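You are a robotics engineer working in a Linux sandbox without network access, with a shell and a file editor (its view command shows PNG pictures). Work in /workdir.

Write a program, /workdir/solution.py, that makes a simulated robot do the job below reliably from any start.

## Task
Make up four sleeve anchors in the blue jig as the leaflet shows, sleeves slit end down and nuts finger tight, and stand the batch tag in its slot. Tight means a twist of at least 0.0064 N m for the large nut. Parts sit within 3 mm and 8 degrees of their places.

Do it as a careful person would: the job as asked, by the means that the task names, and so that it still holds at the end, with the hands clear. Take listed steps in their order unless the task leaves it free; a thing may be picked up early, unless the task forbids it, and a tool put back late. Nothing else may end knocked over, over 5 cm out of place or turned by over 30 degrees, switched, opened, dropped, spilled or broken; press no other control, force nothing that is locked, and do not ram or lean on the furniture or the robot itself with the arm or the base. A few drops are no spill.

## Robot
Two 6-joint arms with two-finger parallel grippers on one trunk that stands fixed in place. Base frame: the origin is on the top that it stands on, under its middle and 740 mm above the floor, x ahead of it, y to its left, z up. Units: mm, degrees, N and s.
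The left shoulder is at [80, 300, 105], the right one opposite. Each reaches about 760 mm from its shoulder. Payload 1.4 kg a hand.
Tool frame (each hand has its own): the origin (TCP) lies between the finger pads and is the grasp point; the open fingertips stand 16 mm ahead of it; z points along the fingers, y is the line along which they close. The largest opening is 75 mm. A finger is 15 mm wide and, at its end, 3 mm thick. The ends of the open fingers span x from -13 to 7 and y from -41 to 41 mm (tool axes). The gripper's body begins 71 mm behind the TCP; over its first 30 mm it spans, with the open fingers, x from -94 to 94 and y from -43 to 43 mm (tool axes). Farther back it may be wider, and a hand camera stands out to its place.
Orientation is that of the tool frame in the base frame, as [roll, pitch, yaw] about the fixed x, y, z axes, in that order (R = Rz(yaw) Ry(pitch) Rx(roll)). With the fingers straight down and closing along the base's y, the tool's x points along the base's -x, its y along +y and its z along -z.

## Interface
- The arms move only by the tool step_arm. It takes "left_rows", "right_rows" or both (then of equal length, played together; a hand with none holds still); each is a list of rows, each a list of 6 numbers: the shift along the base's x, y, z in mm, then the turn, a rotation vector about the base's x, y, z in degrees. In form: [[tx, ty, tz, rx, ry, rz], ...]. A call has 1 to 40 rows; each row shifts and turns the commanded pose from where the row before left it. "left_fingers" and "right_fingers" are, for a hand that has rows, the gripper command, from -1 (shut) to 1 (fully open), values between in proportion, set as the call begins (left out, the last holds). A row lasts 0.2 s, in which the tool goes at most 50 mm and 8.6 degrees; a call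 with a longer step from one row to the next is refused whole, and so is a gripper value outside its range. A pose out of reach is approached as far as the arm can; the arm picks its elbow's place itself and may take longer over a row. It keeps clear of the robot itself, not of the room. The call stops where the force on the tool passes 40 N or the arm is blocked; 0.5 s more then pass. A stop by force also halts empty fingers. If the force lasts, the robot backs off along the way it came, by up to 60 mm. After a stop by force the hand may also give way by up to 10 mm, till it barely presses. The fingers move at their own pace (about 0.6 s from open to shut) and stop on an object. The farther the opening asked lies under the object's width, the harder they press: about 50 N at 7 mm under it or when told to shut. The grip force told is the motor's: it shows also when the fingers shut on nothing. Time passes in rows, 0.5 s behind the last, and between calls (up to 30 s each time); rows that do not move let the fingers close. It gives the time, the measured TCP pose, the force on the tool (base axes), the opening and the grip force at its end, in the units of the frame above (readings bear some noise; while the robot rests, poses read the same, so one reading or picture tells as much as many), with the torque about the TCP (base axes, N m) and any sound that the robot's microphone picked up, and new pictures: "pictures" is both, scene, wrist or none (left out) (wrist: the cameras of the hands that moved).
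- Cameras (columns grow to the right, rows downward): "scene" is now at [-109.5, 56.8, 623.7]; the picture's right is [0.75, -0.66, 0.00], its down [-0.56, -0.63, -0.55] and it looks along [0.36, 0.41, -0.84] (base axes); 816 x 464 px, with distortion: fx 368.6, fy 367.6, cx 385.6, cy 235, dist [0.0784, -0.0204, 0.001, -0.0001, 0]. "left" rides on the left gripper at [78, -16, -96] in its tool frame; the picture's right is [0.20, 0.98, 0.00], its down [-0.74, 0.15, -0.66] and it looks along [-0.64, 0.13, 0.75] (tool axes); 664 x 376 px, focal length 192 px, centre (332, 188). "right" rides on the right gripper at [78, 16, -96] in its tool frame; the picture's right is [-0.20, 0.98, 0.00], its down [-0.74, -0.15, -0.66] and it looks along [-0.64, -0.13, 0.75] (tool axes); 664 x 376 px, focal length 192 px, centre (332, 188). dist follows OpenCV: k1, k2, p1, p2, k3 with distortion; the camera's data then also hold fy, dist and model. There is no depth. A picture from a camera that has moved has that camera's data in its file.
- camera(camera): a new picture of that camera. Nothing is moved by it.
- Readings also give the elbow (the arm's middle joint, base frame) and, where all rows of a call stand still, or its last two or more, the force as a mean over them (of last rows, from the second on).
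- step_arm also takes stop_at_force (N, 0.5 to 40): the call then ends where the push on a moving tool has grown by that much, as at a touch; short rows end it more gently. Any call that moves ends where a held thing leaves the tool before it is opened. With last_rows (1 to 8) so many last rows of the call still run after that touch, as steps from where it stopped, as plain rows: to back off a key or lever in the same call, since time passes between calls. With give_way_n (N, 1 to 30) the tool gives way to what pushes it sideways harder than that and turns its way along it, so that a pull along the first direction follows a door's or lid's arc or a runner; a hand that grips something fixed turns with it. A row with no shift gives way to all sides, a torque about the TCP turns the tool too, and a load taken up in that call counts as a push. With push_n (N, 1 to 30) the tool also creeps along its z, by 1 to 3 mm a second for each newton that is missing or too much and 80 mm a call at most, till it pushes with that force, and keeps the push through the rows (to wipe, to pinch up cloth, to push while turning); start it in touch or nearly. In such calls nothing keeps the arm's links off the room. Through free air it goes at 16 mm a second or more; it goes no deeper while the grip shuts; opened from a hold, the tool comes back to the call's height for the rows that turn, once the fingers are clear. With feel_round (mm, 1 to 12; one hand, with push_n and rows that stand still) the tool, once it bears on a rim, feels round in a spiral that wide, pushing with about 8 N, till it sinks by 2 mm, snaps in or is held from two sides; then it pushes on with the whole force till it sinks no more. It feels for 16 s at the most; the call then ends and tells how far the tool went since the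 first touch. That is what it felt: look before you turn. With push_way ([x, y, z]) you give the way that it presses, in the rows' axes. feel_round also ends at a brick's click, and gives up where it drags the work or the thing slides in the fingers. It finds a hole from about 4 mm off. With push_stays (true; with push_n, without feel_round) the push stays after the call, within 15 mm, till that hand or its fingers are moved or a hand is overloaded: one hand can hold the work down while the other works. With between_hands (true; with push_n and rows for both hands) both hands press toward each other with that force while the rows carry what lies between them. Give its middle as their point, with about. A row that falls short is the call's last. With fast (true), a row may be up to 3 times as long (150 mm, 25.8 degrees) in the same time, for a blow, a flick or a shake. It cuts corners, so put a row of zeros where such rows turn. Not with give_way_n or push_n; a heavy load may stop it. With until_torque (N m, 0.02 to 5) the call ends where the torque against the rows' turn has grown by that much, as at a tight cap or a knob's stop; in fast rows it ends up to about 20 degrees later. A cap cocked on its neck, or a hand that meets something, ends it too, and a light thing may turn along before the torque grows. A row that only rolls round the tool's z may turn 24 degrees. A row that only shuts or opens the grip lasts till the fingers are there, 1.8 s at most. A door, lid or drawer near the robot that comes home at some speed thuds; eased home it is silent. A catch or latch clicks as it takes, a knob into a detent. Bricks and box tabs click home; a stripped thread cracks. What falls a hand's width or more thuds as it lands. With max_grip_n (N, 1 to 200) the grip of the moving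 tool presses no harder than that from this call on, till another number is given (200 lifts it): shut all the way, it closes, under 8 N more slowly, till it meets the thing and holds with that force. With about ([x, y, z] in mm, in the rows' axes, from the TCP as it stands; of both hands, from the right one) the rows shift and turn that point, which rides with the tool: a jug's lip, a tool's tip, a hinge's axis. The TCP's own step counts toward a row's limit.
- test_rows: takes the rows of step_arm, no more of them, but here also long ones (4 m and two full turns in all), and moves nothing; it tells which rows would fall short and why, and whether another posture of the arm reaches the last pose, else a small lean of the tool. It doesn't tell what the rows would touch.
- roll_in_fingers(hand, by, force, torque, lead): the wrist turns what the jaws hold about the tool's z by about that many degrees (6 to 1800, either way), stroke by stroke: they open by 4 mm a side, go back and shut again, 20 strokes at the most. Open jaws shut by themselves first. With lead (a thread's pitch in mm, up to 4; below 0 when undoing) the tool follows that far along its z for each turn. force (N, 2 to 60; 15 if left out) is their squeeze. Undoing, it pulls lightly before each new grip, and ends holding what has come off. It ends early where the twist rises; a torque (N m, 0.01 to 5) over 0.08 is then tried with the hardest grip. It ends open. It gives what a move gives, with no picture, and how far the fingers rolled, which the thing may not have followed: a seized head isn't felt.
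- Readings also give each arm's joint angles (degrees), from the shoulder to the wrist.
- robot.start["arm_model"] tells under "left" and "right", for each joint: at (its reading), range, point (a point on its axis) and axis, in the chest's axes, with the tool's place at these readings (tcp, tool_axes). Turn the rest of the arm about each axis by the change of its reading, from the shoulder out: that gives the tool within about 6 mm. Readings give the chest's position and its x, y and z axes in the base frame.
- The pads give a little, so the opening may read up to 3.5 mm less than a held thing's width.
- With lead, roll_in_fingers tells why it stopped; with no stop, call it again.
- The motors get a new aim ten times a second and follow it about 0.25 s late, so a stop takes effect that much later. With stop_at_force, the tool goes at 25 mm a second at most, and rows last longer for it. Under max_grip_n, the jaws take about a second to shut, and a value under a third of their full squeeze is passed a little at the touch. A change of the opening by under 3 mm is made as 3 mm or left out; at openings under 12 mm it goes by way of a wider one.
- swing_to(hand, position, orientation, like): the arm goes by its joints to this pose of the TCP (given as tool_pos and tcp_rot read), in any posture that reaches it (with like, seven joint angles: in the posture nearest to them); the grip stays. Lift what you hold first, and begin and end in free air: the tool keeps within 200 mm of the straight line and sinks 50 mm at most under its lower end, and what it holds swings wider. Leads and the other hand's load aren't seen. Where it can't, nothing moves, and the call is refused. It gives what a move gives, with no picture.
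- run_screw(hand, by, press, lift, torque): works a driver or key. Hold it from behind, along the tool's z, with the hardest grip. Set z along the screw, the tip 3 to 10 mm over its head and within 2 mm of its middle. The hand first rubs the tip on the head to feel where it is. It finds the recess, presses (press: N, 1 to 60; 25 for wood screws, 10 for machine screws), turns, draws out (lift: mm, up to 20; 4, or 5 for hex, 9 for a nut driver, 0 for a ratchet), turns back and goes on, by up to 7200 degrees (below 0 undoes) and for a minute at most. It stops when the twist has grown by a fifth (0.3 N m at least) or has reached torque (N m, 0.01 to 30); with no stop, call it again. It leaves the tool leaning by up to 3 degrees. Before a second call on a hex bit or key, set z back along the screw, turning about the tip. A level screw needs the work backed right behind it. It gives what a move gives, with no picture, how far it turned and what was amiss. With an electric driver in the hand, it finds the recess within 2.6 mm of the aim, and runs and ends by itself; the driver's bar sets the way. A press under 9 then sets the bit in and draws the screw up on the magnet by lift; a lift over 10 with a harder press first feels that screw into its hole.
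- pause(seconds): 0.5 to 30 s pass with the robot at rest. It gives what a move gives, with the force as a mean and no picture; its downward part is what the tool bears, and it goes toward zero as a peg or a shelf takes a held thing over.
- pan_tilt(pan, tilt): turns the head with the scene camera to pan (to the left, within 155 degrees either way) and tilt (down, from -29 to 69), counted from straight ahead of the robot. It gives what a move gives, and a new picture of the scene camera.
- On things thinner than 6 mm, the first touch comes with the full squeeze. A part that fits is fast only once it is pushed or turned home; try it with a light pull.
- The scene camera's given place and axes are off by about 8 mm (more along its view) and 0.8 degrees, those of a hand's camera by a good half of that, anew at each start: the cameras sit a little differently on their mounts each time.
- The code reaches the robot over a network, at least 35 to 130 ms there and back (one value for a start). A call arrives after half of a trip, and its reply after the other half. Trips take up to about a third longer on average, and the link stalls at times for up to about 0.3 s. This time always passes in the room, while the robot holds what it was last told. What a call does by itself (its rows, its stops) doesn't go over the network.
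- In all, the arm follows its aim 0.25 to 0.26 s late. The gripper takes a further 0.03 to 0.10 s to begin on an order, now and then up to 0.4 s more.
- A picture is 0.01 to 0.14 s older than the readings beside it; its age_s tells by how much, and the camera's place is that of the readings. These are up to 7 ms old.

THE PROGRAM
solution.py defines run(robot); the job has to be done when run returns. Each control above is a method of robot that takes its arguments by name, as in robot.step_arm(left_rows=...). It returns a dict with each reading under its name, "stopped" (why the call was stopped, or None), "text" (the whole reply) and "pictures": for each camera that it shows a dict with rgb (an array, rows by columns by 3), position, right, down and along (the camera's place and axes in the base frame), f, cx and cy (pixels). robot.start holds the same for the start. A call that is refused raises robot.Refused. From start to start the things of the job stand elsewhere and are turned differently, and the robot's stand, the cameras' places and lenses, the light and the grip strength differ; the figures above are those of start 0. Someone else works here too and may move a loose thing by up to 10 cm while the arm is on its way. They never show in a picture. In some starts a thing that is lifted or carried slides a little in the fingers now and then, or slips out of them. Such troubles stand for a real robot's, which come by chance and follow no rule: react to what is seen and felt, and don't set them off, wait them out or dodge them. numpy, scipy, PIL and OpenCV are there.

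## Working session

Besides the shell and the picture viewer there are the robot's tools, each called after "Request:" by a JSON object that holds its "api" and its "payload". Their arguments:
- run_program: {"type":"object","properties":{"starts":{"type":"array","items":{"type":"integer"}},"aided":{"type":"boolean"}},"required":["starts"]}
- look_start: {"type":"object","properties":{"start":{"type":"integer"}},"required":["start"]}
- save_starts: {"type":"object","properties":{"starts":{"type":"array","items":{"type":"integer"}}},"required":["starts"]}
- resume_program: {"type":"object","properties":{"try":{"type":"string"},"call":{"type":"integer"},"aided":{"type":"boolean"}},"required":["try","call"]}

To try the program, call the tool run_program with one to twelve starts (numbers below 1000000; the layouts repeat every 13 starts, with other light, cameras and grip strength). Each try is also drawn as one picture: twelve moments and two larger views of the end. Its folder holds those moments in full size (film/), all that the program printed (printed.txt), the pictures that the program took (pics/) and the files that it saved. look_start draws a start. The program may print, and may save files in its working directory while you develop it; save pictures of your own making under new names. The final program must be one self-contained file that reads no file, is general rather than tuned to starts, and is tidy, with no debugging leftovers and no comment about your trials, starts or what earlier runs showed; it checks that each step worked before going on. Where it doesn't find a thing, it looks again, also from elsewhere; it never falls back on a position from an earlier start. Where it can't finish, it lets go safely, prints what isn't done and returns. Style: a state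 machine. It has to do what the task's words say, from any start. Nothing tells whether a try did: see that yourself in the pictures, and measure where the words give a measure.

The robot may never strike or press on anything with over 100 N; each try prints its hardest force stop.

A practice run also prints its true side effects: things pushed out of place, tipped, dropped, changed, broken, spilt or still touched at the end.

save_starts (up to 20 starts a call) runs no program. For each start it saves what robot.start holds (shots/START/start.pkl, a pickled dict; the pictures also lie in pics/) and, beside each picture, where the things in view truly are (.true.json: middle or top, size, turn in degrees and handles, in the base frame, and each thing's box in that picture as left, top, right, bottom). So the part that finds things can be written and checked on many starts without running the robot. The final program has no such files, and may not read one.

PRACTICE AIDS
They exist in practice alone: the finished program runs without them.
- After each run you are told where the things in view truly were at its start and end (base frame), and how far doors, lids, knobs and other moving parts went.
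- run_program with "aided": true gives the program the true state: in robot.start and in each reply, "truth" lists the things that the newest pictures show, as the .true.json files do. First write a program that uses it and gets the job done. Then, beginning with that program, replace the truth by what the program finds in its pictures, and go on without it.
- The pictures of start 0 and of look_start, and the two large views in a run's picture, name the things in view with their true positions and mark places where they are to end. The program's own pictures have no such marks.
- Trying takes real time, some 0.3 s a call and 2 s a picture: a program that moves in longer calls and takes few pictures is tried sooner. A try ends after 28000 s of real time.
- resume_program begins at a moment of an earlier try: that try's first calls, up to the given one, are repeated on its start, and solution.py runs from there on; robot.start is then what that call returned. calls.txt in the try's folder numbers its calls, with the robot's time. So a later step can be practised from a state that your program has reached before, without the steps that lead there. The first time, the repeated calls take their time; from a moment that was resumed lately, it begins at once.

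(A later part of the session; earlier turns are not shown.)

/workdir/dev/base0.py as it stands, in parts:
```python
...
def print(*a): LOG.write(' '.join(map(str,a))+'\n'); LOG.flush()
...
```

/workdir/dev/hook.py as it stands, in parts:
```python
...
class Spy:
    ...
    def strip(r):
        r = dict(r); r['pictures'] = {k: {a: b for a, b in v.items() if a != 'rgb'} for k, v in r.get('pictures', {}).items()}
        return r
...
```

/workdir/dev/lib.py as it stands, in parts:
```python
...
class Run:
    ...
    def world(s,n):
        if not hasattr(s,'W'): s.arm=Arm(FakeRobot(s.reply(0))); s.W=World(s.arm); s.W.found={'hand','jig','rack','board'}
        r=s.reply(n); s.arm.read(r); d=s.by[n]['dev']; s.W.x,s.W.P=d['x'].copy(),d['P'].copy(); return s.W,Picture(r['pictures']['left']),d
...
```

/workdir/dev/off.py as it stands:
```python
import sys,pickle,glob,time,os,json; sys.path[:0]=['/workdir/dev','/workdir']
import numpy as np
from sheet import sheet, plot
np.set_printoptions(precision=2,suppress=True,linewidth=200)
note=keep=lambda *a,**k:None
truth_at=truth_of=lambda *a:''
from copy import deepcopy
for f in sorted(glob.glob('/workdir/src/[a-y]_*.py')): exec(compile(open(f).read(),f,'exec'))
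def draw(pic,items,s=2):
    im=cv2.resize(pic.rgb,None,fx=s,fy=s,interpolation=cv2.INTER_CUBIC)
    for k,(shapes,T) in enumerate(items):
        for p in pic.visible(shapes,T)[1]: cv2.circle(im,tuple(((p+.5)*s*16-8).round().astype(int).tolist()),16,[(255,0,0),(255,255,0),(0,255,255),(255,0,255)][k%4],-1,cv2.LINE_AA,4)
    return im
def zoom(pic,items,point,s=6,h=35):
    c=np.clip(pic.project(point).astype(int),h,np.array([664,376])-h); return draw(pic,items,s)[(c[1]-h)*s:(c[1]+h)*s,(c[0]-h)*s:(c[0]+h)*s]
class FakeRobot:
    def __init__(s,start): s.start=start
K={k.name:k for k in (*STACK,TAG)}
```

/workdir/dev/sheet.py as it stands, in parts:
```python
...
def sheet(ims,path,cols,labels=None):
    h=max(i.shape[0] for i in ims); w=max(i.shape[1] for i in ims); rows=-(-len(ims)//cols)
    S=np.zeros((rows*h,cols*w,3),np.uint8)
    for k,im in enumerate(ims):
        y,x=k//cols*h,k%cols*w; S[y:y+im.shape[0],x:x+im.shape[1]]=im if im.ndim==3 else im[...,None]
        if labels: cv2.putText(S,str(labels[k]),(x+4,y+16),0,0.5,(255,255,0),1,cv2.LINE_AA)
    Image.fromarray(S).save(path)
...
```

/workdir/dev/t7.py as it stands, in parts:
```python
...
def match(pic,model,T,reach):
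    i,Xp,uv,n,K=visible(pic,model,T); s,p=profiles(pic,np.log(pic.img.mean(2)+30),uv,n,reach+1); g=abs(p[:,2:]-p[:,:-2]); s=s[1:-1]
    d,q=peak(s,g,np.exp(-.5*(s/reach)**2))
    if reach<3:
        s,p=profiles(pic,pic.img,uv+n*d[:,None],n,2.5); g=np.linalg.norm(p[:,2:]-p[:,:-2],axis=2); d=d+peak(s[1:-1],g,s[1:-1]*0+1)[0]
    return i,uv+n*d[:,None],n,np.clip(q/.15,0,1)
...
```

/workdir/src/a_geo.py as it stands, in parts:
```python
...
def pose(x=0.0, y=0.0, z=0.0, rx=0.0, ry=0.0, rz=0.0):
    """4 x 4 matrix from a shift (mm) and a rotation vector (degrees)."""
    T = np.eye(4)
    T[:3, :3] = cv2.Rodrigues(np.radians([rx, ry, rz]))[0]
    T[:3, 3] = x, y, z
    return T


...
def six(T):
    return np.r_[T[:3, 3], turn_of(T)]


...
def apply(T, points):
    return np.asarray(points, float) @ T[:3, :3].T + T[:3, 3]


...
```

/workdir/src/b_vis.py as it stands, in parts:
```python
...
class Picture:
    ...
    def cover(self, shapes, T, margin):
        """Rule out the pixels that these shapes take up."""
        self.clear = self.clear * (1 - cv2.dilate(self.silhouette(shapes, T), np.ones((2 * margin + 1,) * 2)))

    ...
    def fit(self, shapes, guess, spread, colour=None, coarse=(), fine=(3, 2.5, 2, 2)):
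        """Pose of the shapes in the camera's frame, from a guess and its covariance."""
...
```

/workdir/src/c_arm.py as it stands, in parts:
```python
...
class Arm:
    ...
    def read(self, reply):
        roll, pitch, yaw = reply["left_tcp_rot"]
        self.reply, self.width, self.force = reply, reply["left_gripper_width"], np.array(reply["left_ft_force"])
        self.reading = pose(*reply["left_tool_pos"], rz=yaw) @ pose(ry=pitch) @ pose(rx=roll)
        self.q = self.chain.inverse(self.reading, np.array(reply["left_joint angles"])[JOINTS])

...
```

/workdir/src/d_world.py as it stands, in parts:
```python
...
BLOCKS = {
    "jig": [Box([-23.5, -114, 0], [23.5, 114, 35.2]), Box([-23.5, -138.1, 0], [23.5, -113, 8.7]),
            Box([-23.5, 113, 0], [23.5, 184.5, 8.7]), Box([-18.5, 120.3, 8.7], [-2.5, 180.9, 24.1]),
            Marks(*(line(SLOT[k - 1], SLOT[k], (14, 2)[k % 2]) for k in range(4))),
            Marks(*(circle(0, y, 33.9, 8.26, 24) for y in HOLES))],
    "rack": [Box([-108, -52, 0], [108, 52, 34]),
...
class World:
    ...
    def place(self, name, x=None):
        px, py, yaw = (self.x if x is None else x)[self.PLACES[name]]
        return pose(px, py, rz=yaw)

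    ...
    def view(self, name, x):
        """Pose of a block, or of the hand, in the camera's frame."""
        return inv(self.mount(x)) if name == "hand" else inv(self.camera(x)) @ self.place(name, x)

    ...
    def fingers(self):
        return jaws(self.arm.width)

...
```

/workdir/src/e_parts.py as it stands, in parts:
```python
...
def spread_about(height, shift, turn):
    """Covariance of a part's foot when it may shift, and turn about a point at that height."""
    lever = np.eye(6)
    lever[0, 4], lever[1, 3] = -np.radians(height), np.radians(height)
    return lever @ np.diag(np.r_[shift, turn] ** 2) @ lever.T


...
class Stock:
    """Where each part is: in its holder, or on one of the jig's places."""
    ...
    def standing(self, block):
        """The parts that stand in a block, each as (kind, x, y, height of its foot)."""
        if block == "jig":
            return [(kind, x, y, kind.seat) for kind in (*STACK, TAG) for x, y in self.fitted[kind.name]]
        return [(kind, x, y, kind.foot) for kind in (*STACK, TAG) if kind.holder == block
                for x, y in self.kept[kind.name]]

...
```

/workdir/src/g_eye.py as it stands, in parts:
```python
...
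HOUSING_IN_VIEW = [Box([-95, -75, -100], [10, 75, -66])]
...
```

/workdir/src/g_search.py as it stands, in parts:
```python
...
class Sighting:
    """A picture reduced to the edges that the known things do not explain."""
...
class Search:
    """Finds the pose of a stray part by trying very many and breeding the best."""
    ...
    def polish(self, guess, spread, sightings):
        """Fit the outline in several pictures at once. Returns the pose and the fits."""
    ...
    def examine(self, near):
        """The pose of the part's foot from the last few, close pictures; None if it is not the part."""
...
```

```bash
cd /workdir && grep -h -A1 -E "examine" runs/02[5-9]*/dev.txt | grep -v "^--" | cut -c1-190 | paste - - | sed 's/  */ /g' | awk '{print}' | cut -c1-230 | head -170
```

```text
 examine [194.66 550.08 31. ] axis [1. 0.04 0.04] settled False support 0.10 ['0.20/83', '0.20/88', '0.35/110']	 truth []
 examine [258.39 10.63 40.55] axis [-0.93 -0.38 -0. ] settled True support 0.21 ['0.32/83', '0.16/110', '0.17/101']	 truth []
 examine [208.33 584.13 36.85] axis [ 0.54 0.77 -0.35] settled False support 0.09 ['0.34/46', '0.45/32', '0.32/85']	 truth []
 examine [ 93.26 337.73 6.65] axis [-0.12 0.99 -0. ] settled True support 0.18 ['0.42/93', '0.40/83', '0.22/111']	 truth []
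 examine [249.7 72.59 29.86] axis [-0.92 -0.39 0.02] settled False support 0.27 ['0.39/109', '0.52/105', '0.32/119']	 truth [([254.0, 70.0, 58.0], 114.0, 0)]
 examine [245.5 22.58 40.4 ] axis [ 0.15 -0.99 0. ] settled True support 0.39 ['0.54/112', '0.60/93', '0.58/110']	 truth [([259.0, 25.0, 40.0], -172.0, 90)]
 examine [239.41 440.99 1.8 ] axis [-0. 0. 1.] settled True support 0.51 ['0.79/51', '0.65/50', '0.78/51']	 truth [([252.0, 443.0, 1.0], 49.0, 0)]
 examine [204.09 203.3 36.42] axis [-0. -0. 1.] settled True support 0.54 ['0.73/51', '0.81/50', '0.76/50']	 truth [([218.0, 206.0, 35.0], 77.0, 180)]
 examine [201.68 302.36 40.28] axis [ 0. -0. 1.] settled True support 0.42 ['0.26/77', '0.61/75', '0.69/77']	 truth []
 examine [226.47 632.63 19.14] axis [0. 0. 1.] settled True support 0.58 ['0.72/71', '0.66/68', '0.68/70']	 truth [([237.0, 633.0, 19.0], 103.0, 0)]
 examine [ 90.35 633.46 14.64] axis [-0.07 1. 0.01] settled False support 0.50 ['0.74/68', '0.92/68', '0.88/68']	 truth [([102.0, 633.0, 15.0], 5.0, 90)]
 examine [189.27 129.33 57.39] axis [-0. 0. 1.] settled False support 0.42 ['0.64/108', '0.55/108', '0.49/110']	 truth [([200.0, 127.0, 50.0], 143.0, 0)]
 examine [291.04 -91.17 41.06] axis [-0.15 0.99 0. ] settled True support 0.37 ['0.25/98']	 truth []
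 examine [ 66.54 -32.75 6.97] axis [-0.35 0.94 -0. ] settled True support 0.47 ['0.37/103']	 truth [([66.0, -16.0, 7.0], -146.0, 91)]
 examine [ 74.82 -28.83 29.83] axis [-0.15 0.86 0.49] settled False support 0.58 ['0.48/109']	 truth [([66.0, -16.0, 7.0], -146.0, 91)]
 examine [275.28 -67.08 9.99] axis [-0.91 0.35 -0.22] settled False support 0.14 ['0.31/111', '0.25/106', '0.11/102']	 truth []
 examine [275.67 -66.84 11.08] axis [-0.91 0.35 -0.22] settled False support 0.12 ['0.22/110', '0.16/97', '0.10/95']	 truth []
 examine [ 289.12 -130.1 41.54] axis [-0.35 -0.94 0. ] settled True support 0.10 ['0.48/112', '0.10/114', '0.36/108']	 truth [([287.0, -99.0, 58.0], 72.0, 0)]
 examine [164.25 433.05 15.25] axis [ 1. -0.08 -0. ] settled False support 0.17 ['0.32/111', '0.30/112', '0.36/87']	 truth []
 examine [270.07 -64.43 6.72] axis [-0.96 0.29 0. ] settled True support 0.14 ['0.36/109', '0.14/108', '0.29/95']	 truth []
 examine [ 284.37 -116.12 40.78] axis [ 0.39 0.92 -0. ] settled True support 0.15 ['0.21/112', '0.23/111', '0.75/8']	 truth []
 examine [ 302.5 -129.59 31.25] axis [-0.32 -0.95 0. ] settled False support 0.15 ['0.45/111', '0.36/115', '0.32/110']	 truth [([287.0, -99.0, 58.0], 72.0, 0)]
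 examine [261.58 -61.84 6.49] axis [ 0.95 -0.3 0. ] settled True support 0.12 ['0.31/111', '0.16/110', '0.27/64']	 truth []
 examine [ 282.86 -119.8 32.18] axis [-0.44 -0.9 0.02] settled False support 0.14 ['0.21/110', '0.29/114', '0.00/0']	 truth []
 examine [ 301.22 -132.84 31.2 ] axis [-0.3 -0.95 -0.02] settled False support 0.12 ['0.54/110', '0.27/114', '0.34/108']	 truth [([287.0, -99.0, 58.0], 72.0, 0)]
 examine [ 284.59 -125.04 31.25] axis [0.29 0.95 0.05] settled False support 0.13 ['0.25/112', '0.24/110', '0.39/110']	 truth [([287.0, -99.0, 58.0], 72.0, 0)]
 examine [ 283.33 -120.53 33.54] axis [ 0.33 0.94 -0.02] settled False support 0.14 ['0.21/112', '0.30/65', '0.00/0']	 truth []
 examine [185.24 54.45 6.93] axis [-0.97 -0.22 -0. ] settled True support 0.62 ['0.62/84', '0.60/102', '0.54/94']	 truth [([180.0, 51.0, 7.0], -84.0, 91)]
 examine [313.56 331.15 7.5 ] axis [ 0.4 -0.91 -0. ] settled True support 0.50 ['0.57/99', '0.51/109', '0.48/88']	 truth [([306.0, 334.0, 7.0], 25.0, 91)]
 examine [310.28 328.99 7.38] axis [ 0.4 -0.91 -0. ] settled True support 0.58 ['0.56/100', '0.55/110', '0.49/98']	 truth [([303.0, 332.0, 7.0], 24.0, 91)]
 examine [310.18 329.11 7.03] axis [ 0.41 -0.91 0. ] settled True support 0.57 ['0.61/99', '0.49/109', '0.52/99']	 truth [([303.0, 332.0, 7.0], 25.0, 91)]
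 examine [309.45 330.93 6.95] axis [ 0.43 -0.9 0. ] settled True support 0.56 ['0.66/101', '0.42/108', '0.35/103']	 truth [([303.0, 332.0, 7.0], 25.0, 91)]
 examine [310.31 329.19 6.97] axis [ 0.41 -0.91 0. ] settled True support 0.56 ['0.59/98', '0.47/108', '0.53/91']	 truth [([303.0, 333.0, 7.0], 24.0, 91)]
 examine [310.21 329.08 7.1 ] axis [ 0.41 -0.91 0. ] settled True support 0.52 ['0.63/100', '0.48/108', '0.50/94']	 truth [([303.0, 333.0, 7.0], 24.0, 91)]
 examine [310.78 330.08 7.49] axis [ 0.41 -0.91 -0. ] settled True support 0.56 ['0.59/102', '0.48/111', '0.54/101']	 truth [([303.0, 333.0, 7.0], 25.0, 91)]
 examine [310.33 331.33 6.79] axis [ 0.43 -0.9 0. ] settled True support 0.57 ['0.68/102', '0.46/108', '0.33/104']	 truth [([303.0, 333.0, 7.0], 25.0, 91)]
 examine [313.16 331.13 6.98] axis [ 0.41 -0.91 0. ] settled True support 0.57 ['0.54/104', '0.49/108', '0.52/98']	 truth [([306.0, 335.0, 7.0], 25.0, 91)]
 examine [312.43 332.76 6.72] axis [ 0.41 -0.91 0. ] settled True support 0.55 ['0.64/103', '0.47/108', '0.36/99']	 truth [([306.0, 335.0, 7.0], 25.0, 91)]
 examine [279.53 110. 71.62] axis [ 0.24 -0.38 0.89] settled False support 0.24 ['0.55/77', '0.43/97', '0.43/87']	 truth [([318.0, 127.0, 58.0], 87.0, 0), ([274.0, 113.0, 70.0], 73.0, 27)]
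 examine [340.09 106.29 30.25] axis [-0.07 -1. 0.01] settled False support 0.16 ['0.27/94', '0.40/103', '0.47/103']	 truth [([315.0, 67.0, 46.0], 97.0, 0)]
 examine [311.36 328.01 7.68] axis [-0.4 0.92 -0. ] settled True support 0.45 ['0.34/103', '0.41/88', '0.39/90']	 truth []
 examine [320.72 328.46 -4.65] axis [-0.43 0.9 0.07] settled False support 0.34 ['0.42/103', '0.24/87', '0.27/77']	 truth []
 examine [335.99 105.77 41.27] axis [0.06 1. 0. ] settled True support 0.08 ['0.20/103', '0.12/94', '0.28/96']	 truth [([315.0, 67.0, 46.0], 97.0, 0)]
 examine [314.61 321.23 7.35] axis [ 0.41 -0.91 -0. ] settled True support 0.43 ['0.44/104', '0.47/87', '0.39/91']	 truth []
 examine [314.32 321.44 7.64] axis [-0.4 0.92 -0. ] settled True support 0.41 ['0.43/103', '0.46/86', '0.32/71']	 truth []
 examine [313.75 322.67 7.58] axis [-0.4 0.92 0. ] settled True support 0.42 ['0.39/103', '0.48/87', '0.32/90']	 truth []
 examine [188.31 609.96 19.36] axis [-0. 0. 1.] settled True support 0.35 ['0.66/72', '0.56/73', '0.24/72']	 truth [([185.0, 613.0, 19.0], 132.0, 0)]
 examine [150.44 333.16 26.96] axis [0.9 0.07 0.42] settled False support 0.59 ['0.50/110', '0.53/103', '0.54/111']	 truth [([164.0, 335.0, 28.0], -91.0, 65)]
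 examine [201.93 27.79 41.17] axis [ 0.69 0.72 -0. ] settled True support 0.18 ['0.29/110', '0.13/111', '0.22/86']	 truth []
 examine [249.67 46.16 68.71] axis [ 0.2 -0.48 0.86] settled False support 0.35 ['0.79/67', '0.65/85', '0.61/81']	 truth [([263.0, 48.0, 70.0], 125.0, 31)]
 examine [271.41 19.3 41.01] axis [-0.91 -0.41 -0. ] settled True support 0.25 ['0.31/83', '0.38/74', '0.31/91']	 truth [([278.0, 15.0, 46.0], 90.0, 0)]
 examine [261.74 97.59 70.21] axis [-0.71 -0.18 0.68] settled False support 0.18 ['0.32/16', '0.32/86', '0.17/103']	 truth []
 examine [270.58 19.31 40.96] axis [0.9 0.44 0. ] settled True support 0.15 ['0.27/92', '0.25/95', '0.25/103']	 truth [([278.0, 15.0, 46.0], 90.0, 0)]
 examine [582.56 277.17 43.58] axis [0.03 0. 1. ] settled False support 0.03 ['0.22/50', '0.66/51', '0.01/51']	 truth []
 examine [160.99 544.96 21.88] axis [-1. 0.1 0. ] settled True support 0.09 ['0.15/90', '0.27/98', '0.13/72']	 truth []
 examine [265.64 17.6 41.3 ] axis [-0.91 -0.42 -0. ] settled True support 0.14 ['0.32/82', '0.41/73', '0.19/103']	 truth [([278.0, 15.0, 46.0], 90.0, 0)]
 examine [288.57 29.37 41.58] axis [0.87 0.49 0. ] settled True support 0.10 ['0.22/103', '0.31/103', '0.25/92']	 truth [([278.0, 15.0, 46.0], 90.0, 0)]
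 examine [304.59 32.1 41.63] axis [ 0.94 0.35 -0. ] settled True support 0.15 ['0.33/90', '0.21/96', '0.44/103']	 truth [([329.0, 38.0, 46.0], 124.0, 0), ([278.0, 15.0, 46.0], 90.0, 0)]
 examine [573.09 237.64 32.33] axis [-0. -0. 1.] settled True support 0.00 ['0.05/46', '0.07/9', '0.14/82']	 truth []
 examine [200.54 338.39 42.55] axis [ 0.37 -0.03 0.93] settled False support 0.11 ['0.00/0', '0.26/72', '0.37/72']	 truth []
 examine [250.31 584.39 27.27] axis [ 0.03 1. -0.08] settled False support 0.06 ['0.17/103', '0.13/92', '0.36/104']	 truth []
 examine [188.65 128.9 55.77] axis [ 0. -0.01 1. ] settled False support 0.42 ['0.63/108', '0.57/109', '0.55/110']	 truth [([200.0, 126.0, 50.0], 143.0, 0)]
 examine [297.87 -73.39 41.46] axis [-0.91 -0.41 0. ] settled True support 0.07 ['0.16/108', '0.43/61', '0.12/66']	 truth []
 examine [199.97 -88.55 56.67] axis [-0.33 -0.86 -0.39] settled False support 0.10 ['0.24/113', '0.29/99', '0.24/101']	 truth []
 examine [277.63 431.94 7.07] axis [-0.99 -0.13 -0.01] settled True support 0.50 ['0.68/110', '0.62/109', '0.70/108']	 truth [([290.0, 428.0, 7.0], 96.0, 91)]
 examine [ 97.57 -172.73 8.56] axis [ 0.57 -0.82 0. ] settled True support 0.53 ['0.61/103', '0.70/104', '0.82/103']	 truth [([105.0, -173.0, 8.0], -146.0, 90)]
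 examine [228.18 321.52 1.42] axis [0. 0. 1.] settled True support 0.60 ['0.84/50', '0.85/51', '0.89/50']	 truth [([242.0, 319.0, 1.0], 103.0, 180)]
 examine [ 75.15 -212.09 1.2 ] axis [ 0. -0. 1.] settled True support 0.02 ['0.26/50', '0.35/38', '0.17/51']	 truth []
 examine [ 305.1 -105.17 36.59] axis [ 0.4 -0.01 0.92] settled False support 0.13 ['0.20/50', '0.61/51', '0.30/51']	 truth []
 examine [ 100.85 -179.31 4.91] axis [-0.51 -0.26 0.82] settled False support 0.07 ['0.32/50', '0.29/51', '0.53/50']	 truth []
 examine [ 366.06 -126.05 1.1 ] axis [ 0. -0. 1.] settled True support 0.00 ['0.23/50', '0.26/50', '0.11/51']	 truth []
 examine [215.73 469.61 15.36] axis [ 0. -0. 1.] settled True support 0.18 ['0.32/51', '0.28/51', '0.37/51']	 truth [([237.0, 467.0, 24.0], 89.0, 0)]
 examine [108.72 531.23 19.09] axis [ 0. -0. 1.] settled True support 0.31 ['0.65/73', '0.69/73', '0.30/72']	 truth [([125.0, 529.0, 19.0], 128.0, 0)]
 examine [148.06 503.27 19.18] axis [-0. 0. 1.] settled True support 0.55 ['0.71/72', '0.67/71', '0.67/71']	 truth [([163.0, 500.0, 19.0], 115.0, 0), ([125.0, 529.0, 19.0], 128.0, 0)]
 examine [108.62 531.02 19.15] axis [-0. 0. 1.] settled True support 0.30 ['0.67/73', '0.65/73', '0.30/72']	 truth [([124.0, 529.0, 19.0], 128.0, 0)]
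 examine [221.4 114.59 71.27] axis [ 0.2 -0.36 0.91] settled False support 0.23 ['0.62/63', '0.49/89', '0.50/74']	 truth [([262.0, 130.0, 58.0], 87.0, 0), ([216.0, 117.0, 71.0], 88.0, 25)]
 examine [154.84 54.93 42.03] axis [ 0.26 -0.97 -0. ] settled True support 0.64 ['0.68/95', '0.57/103', '0.56/103']	 truth [([149.0, 57.0, 42.0], 14.0, 90)]
 examine [309.78 299.78 8.52] axis [ 0.09 1. -0. ] settled True support 0.74 ['0.65/103', '0.78/94', '0.72/82']	 truth [([304.0, 303.0, 8.0], 175.0, 90)]
 examine [146.15 647.6 19.25] axis [0. 0. 1.] settled True support 0.48 ['0.47/72', '0.52/72', '0.62/72']	 truth []
 examine [146.28 647.51 19.19] axis [0. 0. 1.] settled True support 0.47 ['0.44/72', '0.54/72', '0.58/72']	 truth []
 examine [145.17 643.45 19.22] axis [0. 0. 1.] settled True support 0.42 ['0.51/72', '0.47/72', '0.37/72']	 truth []
 examine [145.58 643.39 19.19] axis [0. 0. 1.] settled True support 0.40 ['0.49/73', '0.46/73', '0.40/73']	 truth []
 examine [145.32 643.7 19.05] axis [ 0. -0. 1.] settled True support 0.39 ['0.51/72', '0.50/72', '0.41/73']	 truth []
 examine [196.89 671.98 19. ] axis [-0. 0. 1.] settled True support 0.53 ['0.50/73', '0.49/73', '0.62/73']	 truth [([188.0, 674.0, 19.0], 142.0, 0)]
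 examine [196.67 672.05 19.08] axis [-0. 0. 1.] settled True support 0.54 ['0.50/73', '0.47/73', '0.63/73']	 truth [([188.0, 674.0, 19.0], 142.0, 0)]
 examine [196.77 672.03 19.09] axis [0. 0. 1.] settled True support 0.52 ['0.52/73', '0.49/73', '0.63/73']	 truth [([188.0, 674.0, 19.0], 142.0, 0)]
 examine [196.72 672.11 18.99] axis [-0. 0. 1.] settled True support 0.54 ['0.47/73', '0.51/73', '0.64/73']	 truth [([188.0, 674.0, 19.0], 142.0, 0)]
 examine [196.68 671.76 19.15] axis [-0. 0. 1.] settled True support 0.51 ['0.48/74', '0.51/73', '0.62/73']	 truth [([188.0, 674.0, 19.0], 142.0, 0)]
 examine [196.75 672.08 18.99] axis [-0. 0. 1.] settled True support 0.52 ['0.51/73', '0.48/73', '0.63/73']	 truth [([188.0, 674.0, 19.0], 142.0, 0)]
 examine [196.65 672.11 19.1 ] axis [-0. 0. 1.] settled True support 0.53 ['0.53/73', '0.45/73', '0.64/73']	 truth [([188.0, 674.0, 19.0], 142.0, 0)]
 examine [196.43 671.95 19.01] axis [ 0. -0. 1.] settled True support 0.53 ['0.56/73', '0.47/73', '0.63/73']	 truth [([188.0, 674.0, 19.0], 142.0, 0)]
 examine [196.55 672. 19.05] axis [ 0. -0. 1.] settled True support 0.53 ['0.53/74', '0.49/73', '0.66/73']	 truth [([188.0, 674.0, 19.0], 142.0, 0)]
 examine [196.56 672.03 19.04] axis [-0. 0. 1.] settled True support 0.53 ['0.55/73', '0.45/73', '0.61/73']	 truth [([188.0, 674.0, 19.0], 142.0, 0)]
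 examine [196.4 672.04 19.16] axis [-0. 0. 1.] settled True support 0.52 ['0.48/73', '0.49/73', '0.62/73']	 truth [([188.0, 674.0, 19.0], 142.0, 0)]
 examine [246.87 696.35 19.15] axis [0. 0. 1.] settled True support 0.54 ['0.55/74', '0.48/72', '0.57/74']	 truth [([239.0, 698.0, 19.0], 129.0, 0)]
 examine [246.8 696.36 19.26] axis [0. 0. 1.] settled True support 0.55 ['0.50/74', '0.49/73', '0.57/74']	 truth [([239.0, 698.0, 19.0], 129.0, 0)]
 examine [196.53 672.07 19.01] axis [ 0. -0. 1.] settled True support 0.54 ['0.51/74', '0.47/73', '0.62/73']	 truth [([188.0, 674.0, 19.0], 142.0, 0)]
 examine [246.79 696.33 19.19] axis [0. 0. 1.] settled True support 0.59 ['0.52/74', '0.50/73', '0.59/74']	 truth [([239.0, 698.0, 19.0], 129.0, 0)]
 examine [196.52 672.07 19.02] axis [ 0. -0. 1.] settled True support 0.54 ['0.52/74', '0.46/73', '0.63/73']	 truth [([188.0, 674.0, 19.0], 142.0, 0)]
 examine [246.79 696.49 19.07] axis [0. 0. 1.] settled True support 0.56 ['0.52/74', '0.52/73', '0.59/74']	 truth [([239.0, 698.0, 19.0], 129.0, 0)]
 examine [196.32 672. 19. ] axis [ 0. -0. 1.] settled True support 0.53 ['0.53/74', '0.44/73', '0.64/73']	 truth [([188.0, 674.0, 19.0], 142.0, 0)]
 examine [246.84 696.54 19.09] axis [0. 0. 1.] settled True support 0.58 ['0.52/74', '0.53/72', '0.59/74']	 truth [([239.0, 698.0, 19.0], 129.0, 0)]
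 examine [196.43 672.01 19.15] axis [-0. 0. 1.] settled True support 0.54 ['0.45/74', '0.46/73', '0.61/73']	 truth [([188.0, 674.0, 19.0], 142.0, 0)]
 examine [274.58 104.47 40.54] axis [-0.19 -0.98 -0. ] settled True support 0.08 ['0.10/112', '0.37/115', '0.28/105']	 truth [([270.0, 123.0, 58.0], 84.0, 0)]
 examine [164.65 110.34 41.29] axis [0.13 0.99 0. ] settled True support 0.15 ['0.28/112', '0.38/110', '0.29/110']	 truth [([159.0, 135.0, 58.0], 84.0, 0)]
 examine [257.76 157.4 7.51] axis [-0.99 0.11 0. ] settled True support 0.37 ['0.33/112', '0.51/108', '0.61/112']	 truth [([245.0, 155.0, 7.0], -100.0, 91)]
 examine [297.54 334.24 2.05] axis [0. 0. 1.] settled True support 0.73 ['0.87/50', '0.84/51', '0.85/51']	 truth [([286.0, 331.0, 1.0], 28.0, 0)]
 examine [228.33 545.35 19.86] axis [0. 0. 1.] settled True support 0.41 ['0.66/73', '0.66/73', '0.66/73']	 truth []
 examine [210.7 619.36 27.62] axis [-0.01 -0. 1. ] settled False support 0.02 ['0.22/72', '0.19/72', '0.28/63']	 truth [([190.0, 628.0, 24.0], 147.0, 90)]
 examine [243.6 611.47 18.83] axis [ 0. -0. 1.] settled True support 0.04 ['0.17/75', '0.29/72', '0.24/59']	 truth [([190.0, 628.0, 24.0], 147.0, 90)]
 examine [298.92 553.97 19.4 ] axis [ 0. -0. 1.] settled True support 0.06 ['0.27/72', '0.34/71', '0.19/71']	 truth []
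 examine [272.16 102.42 43.22] axis [ 0.67 -0.04 0.74] settled False support 0.21 ['0.36/64', '0.23/64', '0.11/70']	 truth []
 examine [ 83.25 599. 42.38] axis [-0.07 0.01 1. ] settled False support 0.14 ['0.62/68', '0.52/68', '0.53/62']	 truth [([71.0, 599.0, 42.0], 87.0, 3)]
 examine [221.2 333.8 60.83] axis [ 0.13 -0.11 0.99] settled False support 0.41 ['0.78/83', '0.79/82', '0.71/85']	 truth [([220.0, 333.0, 59.0], 127.0, 9)]
 examine [327.03 12.97 79.08] axis [-0.51 0.57 0.65] settled False support 0.10 ['0.21/110', '0.64/6', '0.16/56']	 truth []
 examine [209.82 149.49 6.85] axis [-0.94 0.34 -0.01] settled True support 0.67 ['0.73/101', '0.52/104', '0.64/110']	 truth [([207.0, 149.0, 7.0], 68.0, 91)]
 examine [310.23 300.75 7.8 ] axis [ 0.09 1. -0. ] settled True support 0.59 ['0.43/103', '0.68/109', '0.68/104']	 truth [([309.0, 300.0, 7.0], -7.0, 91)]
 examine [151.55 336.22 8.46] axis [-1. 0.06 -0. ] settled True support 0.56 ['0.77/94', '0.27/94', '0.63/95']	 truth [([149.0, 336.0, 8.0], 87.0, 90)]
 examine [330.28 101.6 8.23] axis [-0.1 1. -0. ] settled True support 0.77 ['0.77/94', '0.85/103', '0.71/103']	 truth [([329.0, 102.0, 8.0], 6.0, 90)]
 examine [311.44 302.94 8.88] axis [ 0.09 1. -0. ] settled True support 0.69 ['0.67/103', '0.84/94', '0.76/84']	 truth [([310.0, 302.0, 8.0], -5.0, 90)]
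 examine [169.16 488.43 2.19] axis [0. 0. 1.] settled True support 0.65 ['0.77/51', '0.78/51', '0.80/50']	 truth [([167.0, 488.0, 1.0], 82.0, 0)]
 examine [ 75.21 554.13 19.11] axis [ 0. -0. 1.] settled True support 0.25 ['0.57/73', '0.54/73', '0.23/73']	 truth []
 examine [ 76.09 553.13 19.51] axis [-0. 0. 1.] settled True support 0.26 ['0.57/73', '0.52/73', '0.19/73']	 truth []
 examine [169.99 486.88 4.55] axis [-0. 0. 1.] settled True support 0.29 ['0.36/76', '0.33/76', '0.28/76']	 truth []
 examine [167.63 334.1 16.33] axis [0.05 0.96 0.28] settled False support 0.03 ['0.55/64', '0.73/64', '0.34/70']	 truth []
 examine [233.44 522.89 21.03] axis [0.14 0.58 0.8 ] settled False support 0.08 ['0.07/64', '0.21/64', '0.07/68']	 truth []
 examine [361.2 -24.06 38.73] axis [-0. -0. 1.] settled True support 0.06 ['0.19/75', '0.21/76', '0.16/72']	 truth []
 examine [133.67 581.46 19.47] axis [-0. 0. 1.] settled True support 0.49 ['0.57/72', '0.60/71', '0.68/71']	 truth [([132.0, 580.0, 19.0], 127.0, 0)]
 examine [188.67 592.31 19.41] axis [0. 0. 1.] settled True support 0.56 ['0.63/71', '0.56/71', '0.73/71']	 truth [([187.0, 591.0, 19.0], 114.0, 0)]
 examine [176.99 569.6 19.33] axis [0. 0. 1.] settled True support 0.53 ['0.51/73', '0.52/73', '0.61/73']	 truth [([175.0, 568.0, 19.0], -176.0, 180)]
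 examine [155.7 130.43 6.89] axis [-0.56 0.83 -0.01] settled True support 0.60 ['0.68/112', '0.68/110', '0.59/112']	 truth [([146.0, 133.0, 7.0], 33.0, 91)]
 examine [305.39 302.11 7.42] axis [ 0.09 1. -0. ] settled True support 0.52 ['0.62/109', '0.61/110', '0.69/110']	 truth [([295.0, 302.0, 7.0], -5.0, 91)]
 examine [207.96 -4.76 40.45] axis [ 0.49 -0.87 0. ] settled True support 0.31 ['0.64/115', '0.68/101', '0.54/114']	 truth [([199.0, -2.0, 40.0], 29.0, 90)]
 examine [199.72 6.59 41.02] axis [-0.45 0.89 -0. ] settled True support 0.35 ['0.41/103', '0.48/103', '0.44/104']	 truth [([230.0, -25.0, 46.0], 62.0, 0), ([174.0, -22.0, 46.0], 122.0, 0)]
 examine [291.56 587.8 15.4 ] axis [-0. 0. 1.] settled True support 0.13 ['0.38/50', '0.35/50', '0.38/51']	 truth [([283.0, 590.0, 24.0], 111.0, 0)]
 examine [288.97 588.33 15.45] axis [-0. 0. 1.] settled True support 0.08 ['0.31/50', '0.32/51', '0.36/51']	 truth [([283.0, 590.0, 24.0], 111.0, 0)]
 examine [234.55 568.96 15.13] axis [-0. -0. 1.] settled True support 0.14 ['0.27/51', '0.23/50', '0.23/51']	 truth [([231.0, 570.0, 24.0], 111.0, 0)]
 examine [288.46 -33.65 35.75] axis [ 0. -0. 1.] settled True support 0.06 ['0.30/51', '0.17/51', '0.17/50']	 truth []
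 examine [117.99 575.65 19.62] axis [-0. -0. 1.] settled True support 0.27 ['0.65/73', '0.69/71', '0.22/73']	 truth []
 examine [169.55 598.51 19.38] axis [0. 0. 1.] settled True support 0.51 ['0.70/72', '0.68/72', '0.73/72']	 truth [([157.0, 599.0, 19.0], 141.0, 0)]
 examine [ 30.48 528.83 9.65] axis [0.82 0.54 0.19] settled False support 0.19 ['0.55/68', '0.92/67', '0.83/68']	 truth [([19.0, 528.0, 8.0], 122.0, 103)]
 examine [ 47.31 541.02 10.08] axis [ 0.5 -0.85 0.18] settled False support 0.05 ['0.20/68', '0.35/62', '0.32/68']	 truth []
 examine [131.66 629.89 19.44] axis [-0. 0. 1.] settled True support 0.39 ['0.67/72', '0.73/72', '0.72/72']	 truth []
 examine [253.91 466.98 18.94] axis [ 0. -0. 1.] settled True support 0.42 ['0.42/73', '0.63/73', '0.52/73']	 truth [([268.0, 463.0, 19.0], 100.0, 0)]
```

```bash
cd /workdir && cat > dev/epi.py <<'P'
exec(open('/workdir/dev/lib.py').read())
import re
NAMES={'bolt':'long anchor bolt','sleeve':'long slit sleeve','washer':'large washer','nut':'large nut','tag':'batch tag'}
def episodes(name):
    """[(kind, [('likeliest'|'examine', [n...], line)])]"""
    R=Run(name); out=[]; ns=[]
    for l in open(R.dir+'/dev.txt'):
        if l.startswith('SEARCH'): out.append((K[l.split()[1]],[])); ns=[]
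        m=re.match(r'\s+\[(\d+)\] sight',l)
        if m: ns.append(int(m[1]))
        if re.match(r'\s+(likeliest|examine)',l) and out: out[-1][1].append((l.split()[0],list(ns),l.strip()))
    return R,out
def stock_at(R,n):
    s=Stock(); d=R.by[n]['dev']; s.kept,s.fitted=d['kept'],d['fitted']; return s
def sighting(R,n,kind):
    W,pic,d=R.world(n); tool=W.view('hand',W.x); pic.cover(W.fingers()+HOUSING_IN_VIEW,tool,3)
    return Sighting(pic,W,stock_at(R,n),kind)
def strays(R,ns,kind):
    W,_,_=R.world(ns[-1]); s=stock_at(R,ns[-1]); known=[apply(W.place(b),[x,y,z+k.length/2]) for b in BLOCKS for k,x,y,z in s.standing(b) if k is kind]
    out=[]
    for n in range(ns[0]-2,ns[-1]+8):
        for t in R.by.get(n,{'reply':{}})['reply'].get('truth',[]):
            c=np.array(t['centre'])
            if t['name']==NAMES[kind.name] and not any(norm(c[:2]-k[:2])<22 and abs(c[2]-k[2])<4 for k in known) and not any(norm(c-o[0])<8 for o in out): out.append((c,t['tilt']))
    return out
P
cat > dev/t43.py <<'P'
exec(open('/workdir/dev/epi.py').read())
note=print
R,E=episodes('036'); kind,steps=E[0]; ns=[s for s in steps if s[0]=='examine'][2][1][-3:]
S=Search(None,kind,None); S.sightings=[sighting(R,n,kind) for n in ns]; S.world=R.W
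S.examine(np.array([116,561.6,19.2]))
ims=[]
best=max((S.polish(pose(116.7,559.8,14,rz=a),spread_about(5,(2,2,1),(.3,.3,2)),S.sightings) for a in range(0,60,5)),key=lambda o:sum(map(worth,o[1])))
print(six(best[0]),[f.score for f in best[1]])
for s,f in zip(S.sightings,best[1]):
    ims.append(zoom(s.picture,[(kind.outline,f.pose)],f.pose[:3,3],7,35)); print(six(inv(s.back@best[0])@f.pose))
    g=s.picture.fit(kind.outline,f.pose,spread_about(5,(3,3,3),(1,1,10))); print('free',g.score,six(inv(s.back@best[0])@g.pose))
for s,f in zip(S.sightings,best[1]): ims.append(zoom(s.picture,[],f.pose[:3,3],7,35))
sheet(ims,'/workdir/tmp/a.png',3)
P
python3 dev/t43.py
```

```text
    examine [116.67 559.77  19.92] axis [-0.  0.  1.] settled True support 0.3325195109161238 ['0.46/75', '0.32/77', '0.29/77']
[115.86 561.01  14.57  -0.01  -0.    55.21] [np.float64(0.49313207332303743), np.float64(0.40708306778793335), np.float64(0.3425217822645982)]
[-0.06  0.45  0.07 -0.01  0.01 -0.03]
free 0.4876215300338445 [-0.12  0.78 -0.21 -0.08  0.04  0.86]
[-0.24  0.48  0.    0.    0.    0.57]
free 0.4514776854902944 [-0.35  0.53  0.09  0.01 -0.06  4.82]
[ 0.39 -0.49  0.16 -0.    0.    0.04]
free 0.3622587866018539 [ 0.21 -0.46  0.8   0.01 -0.01  0.85]
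```

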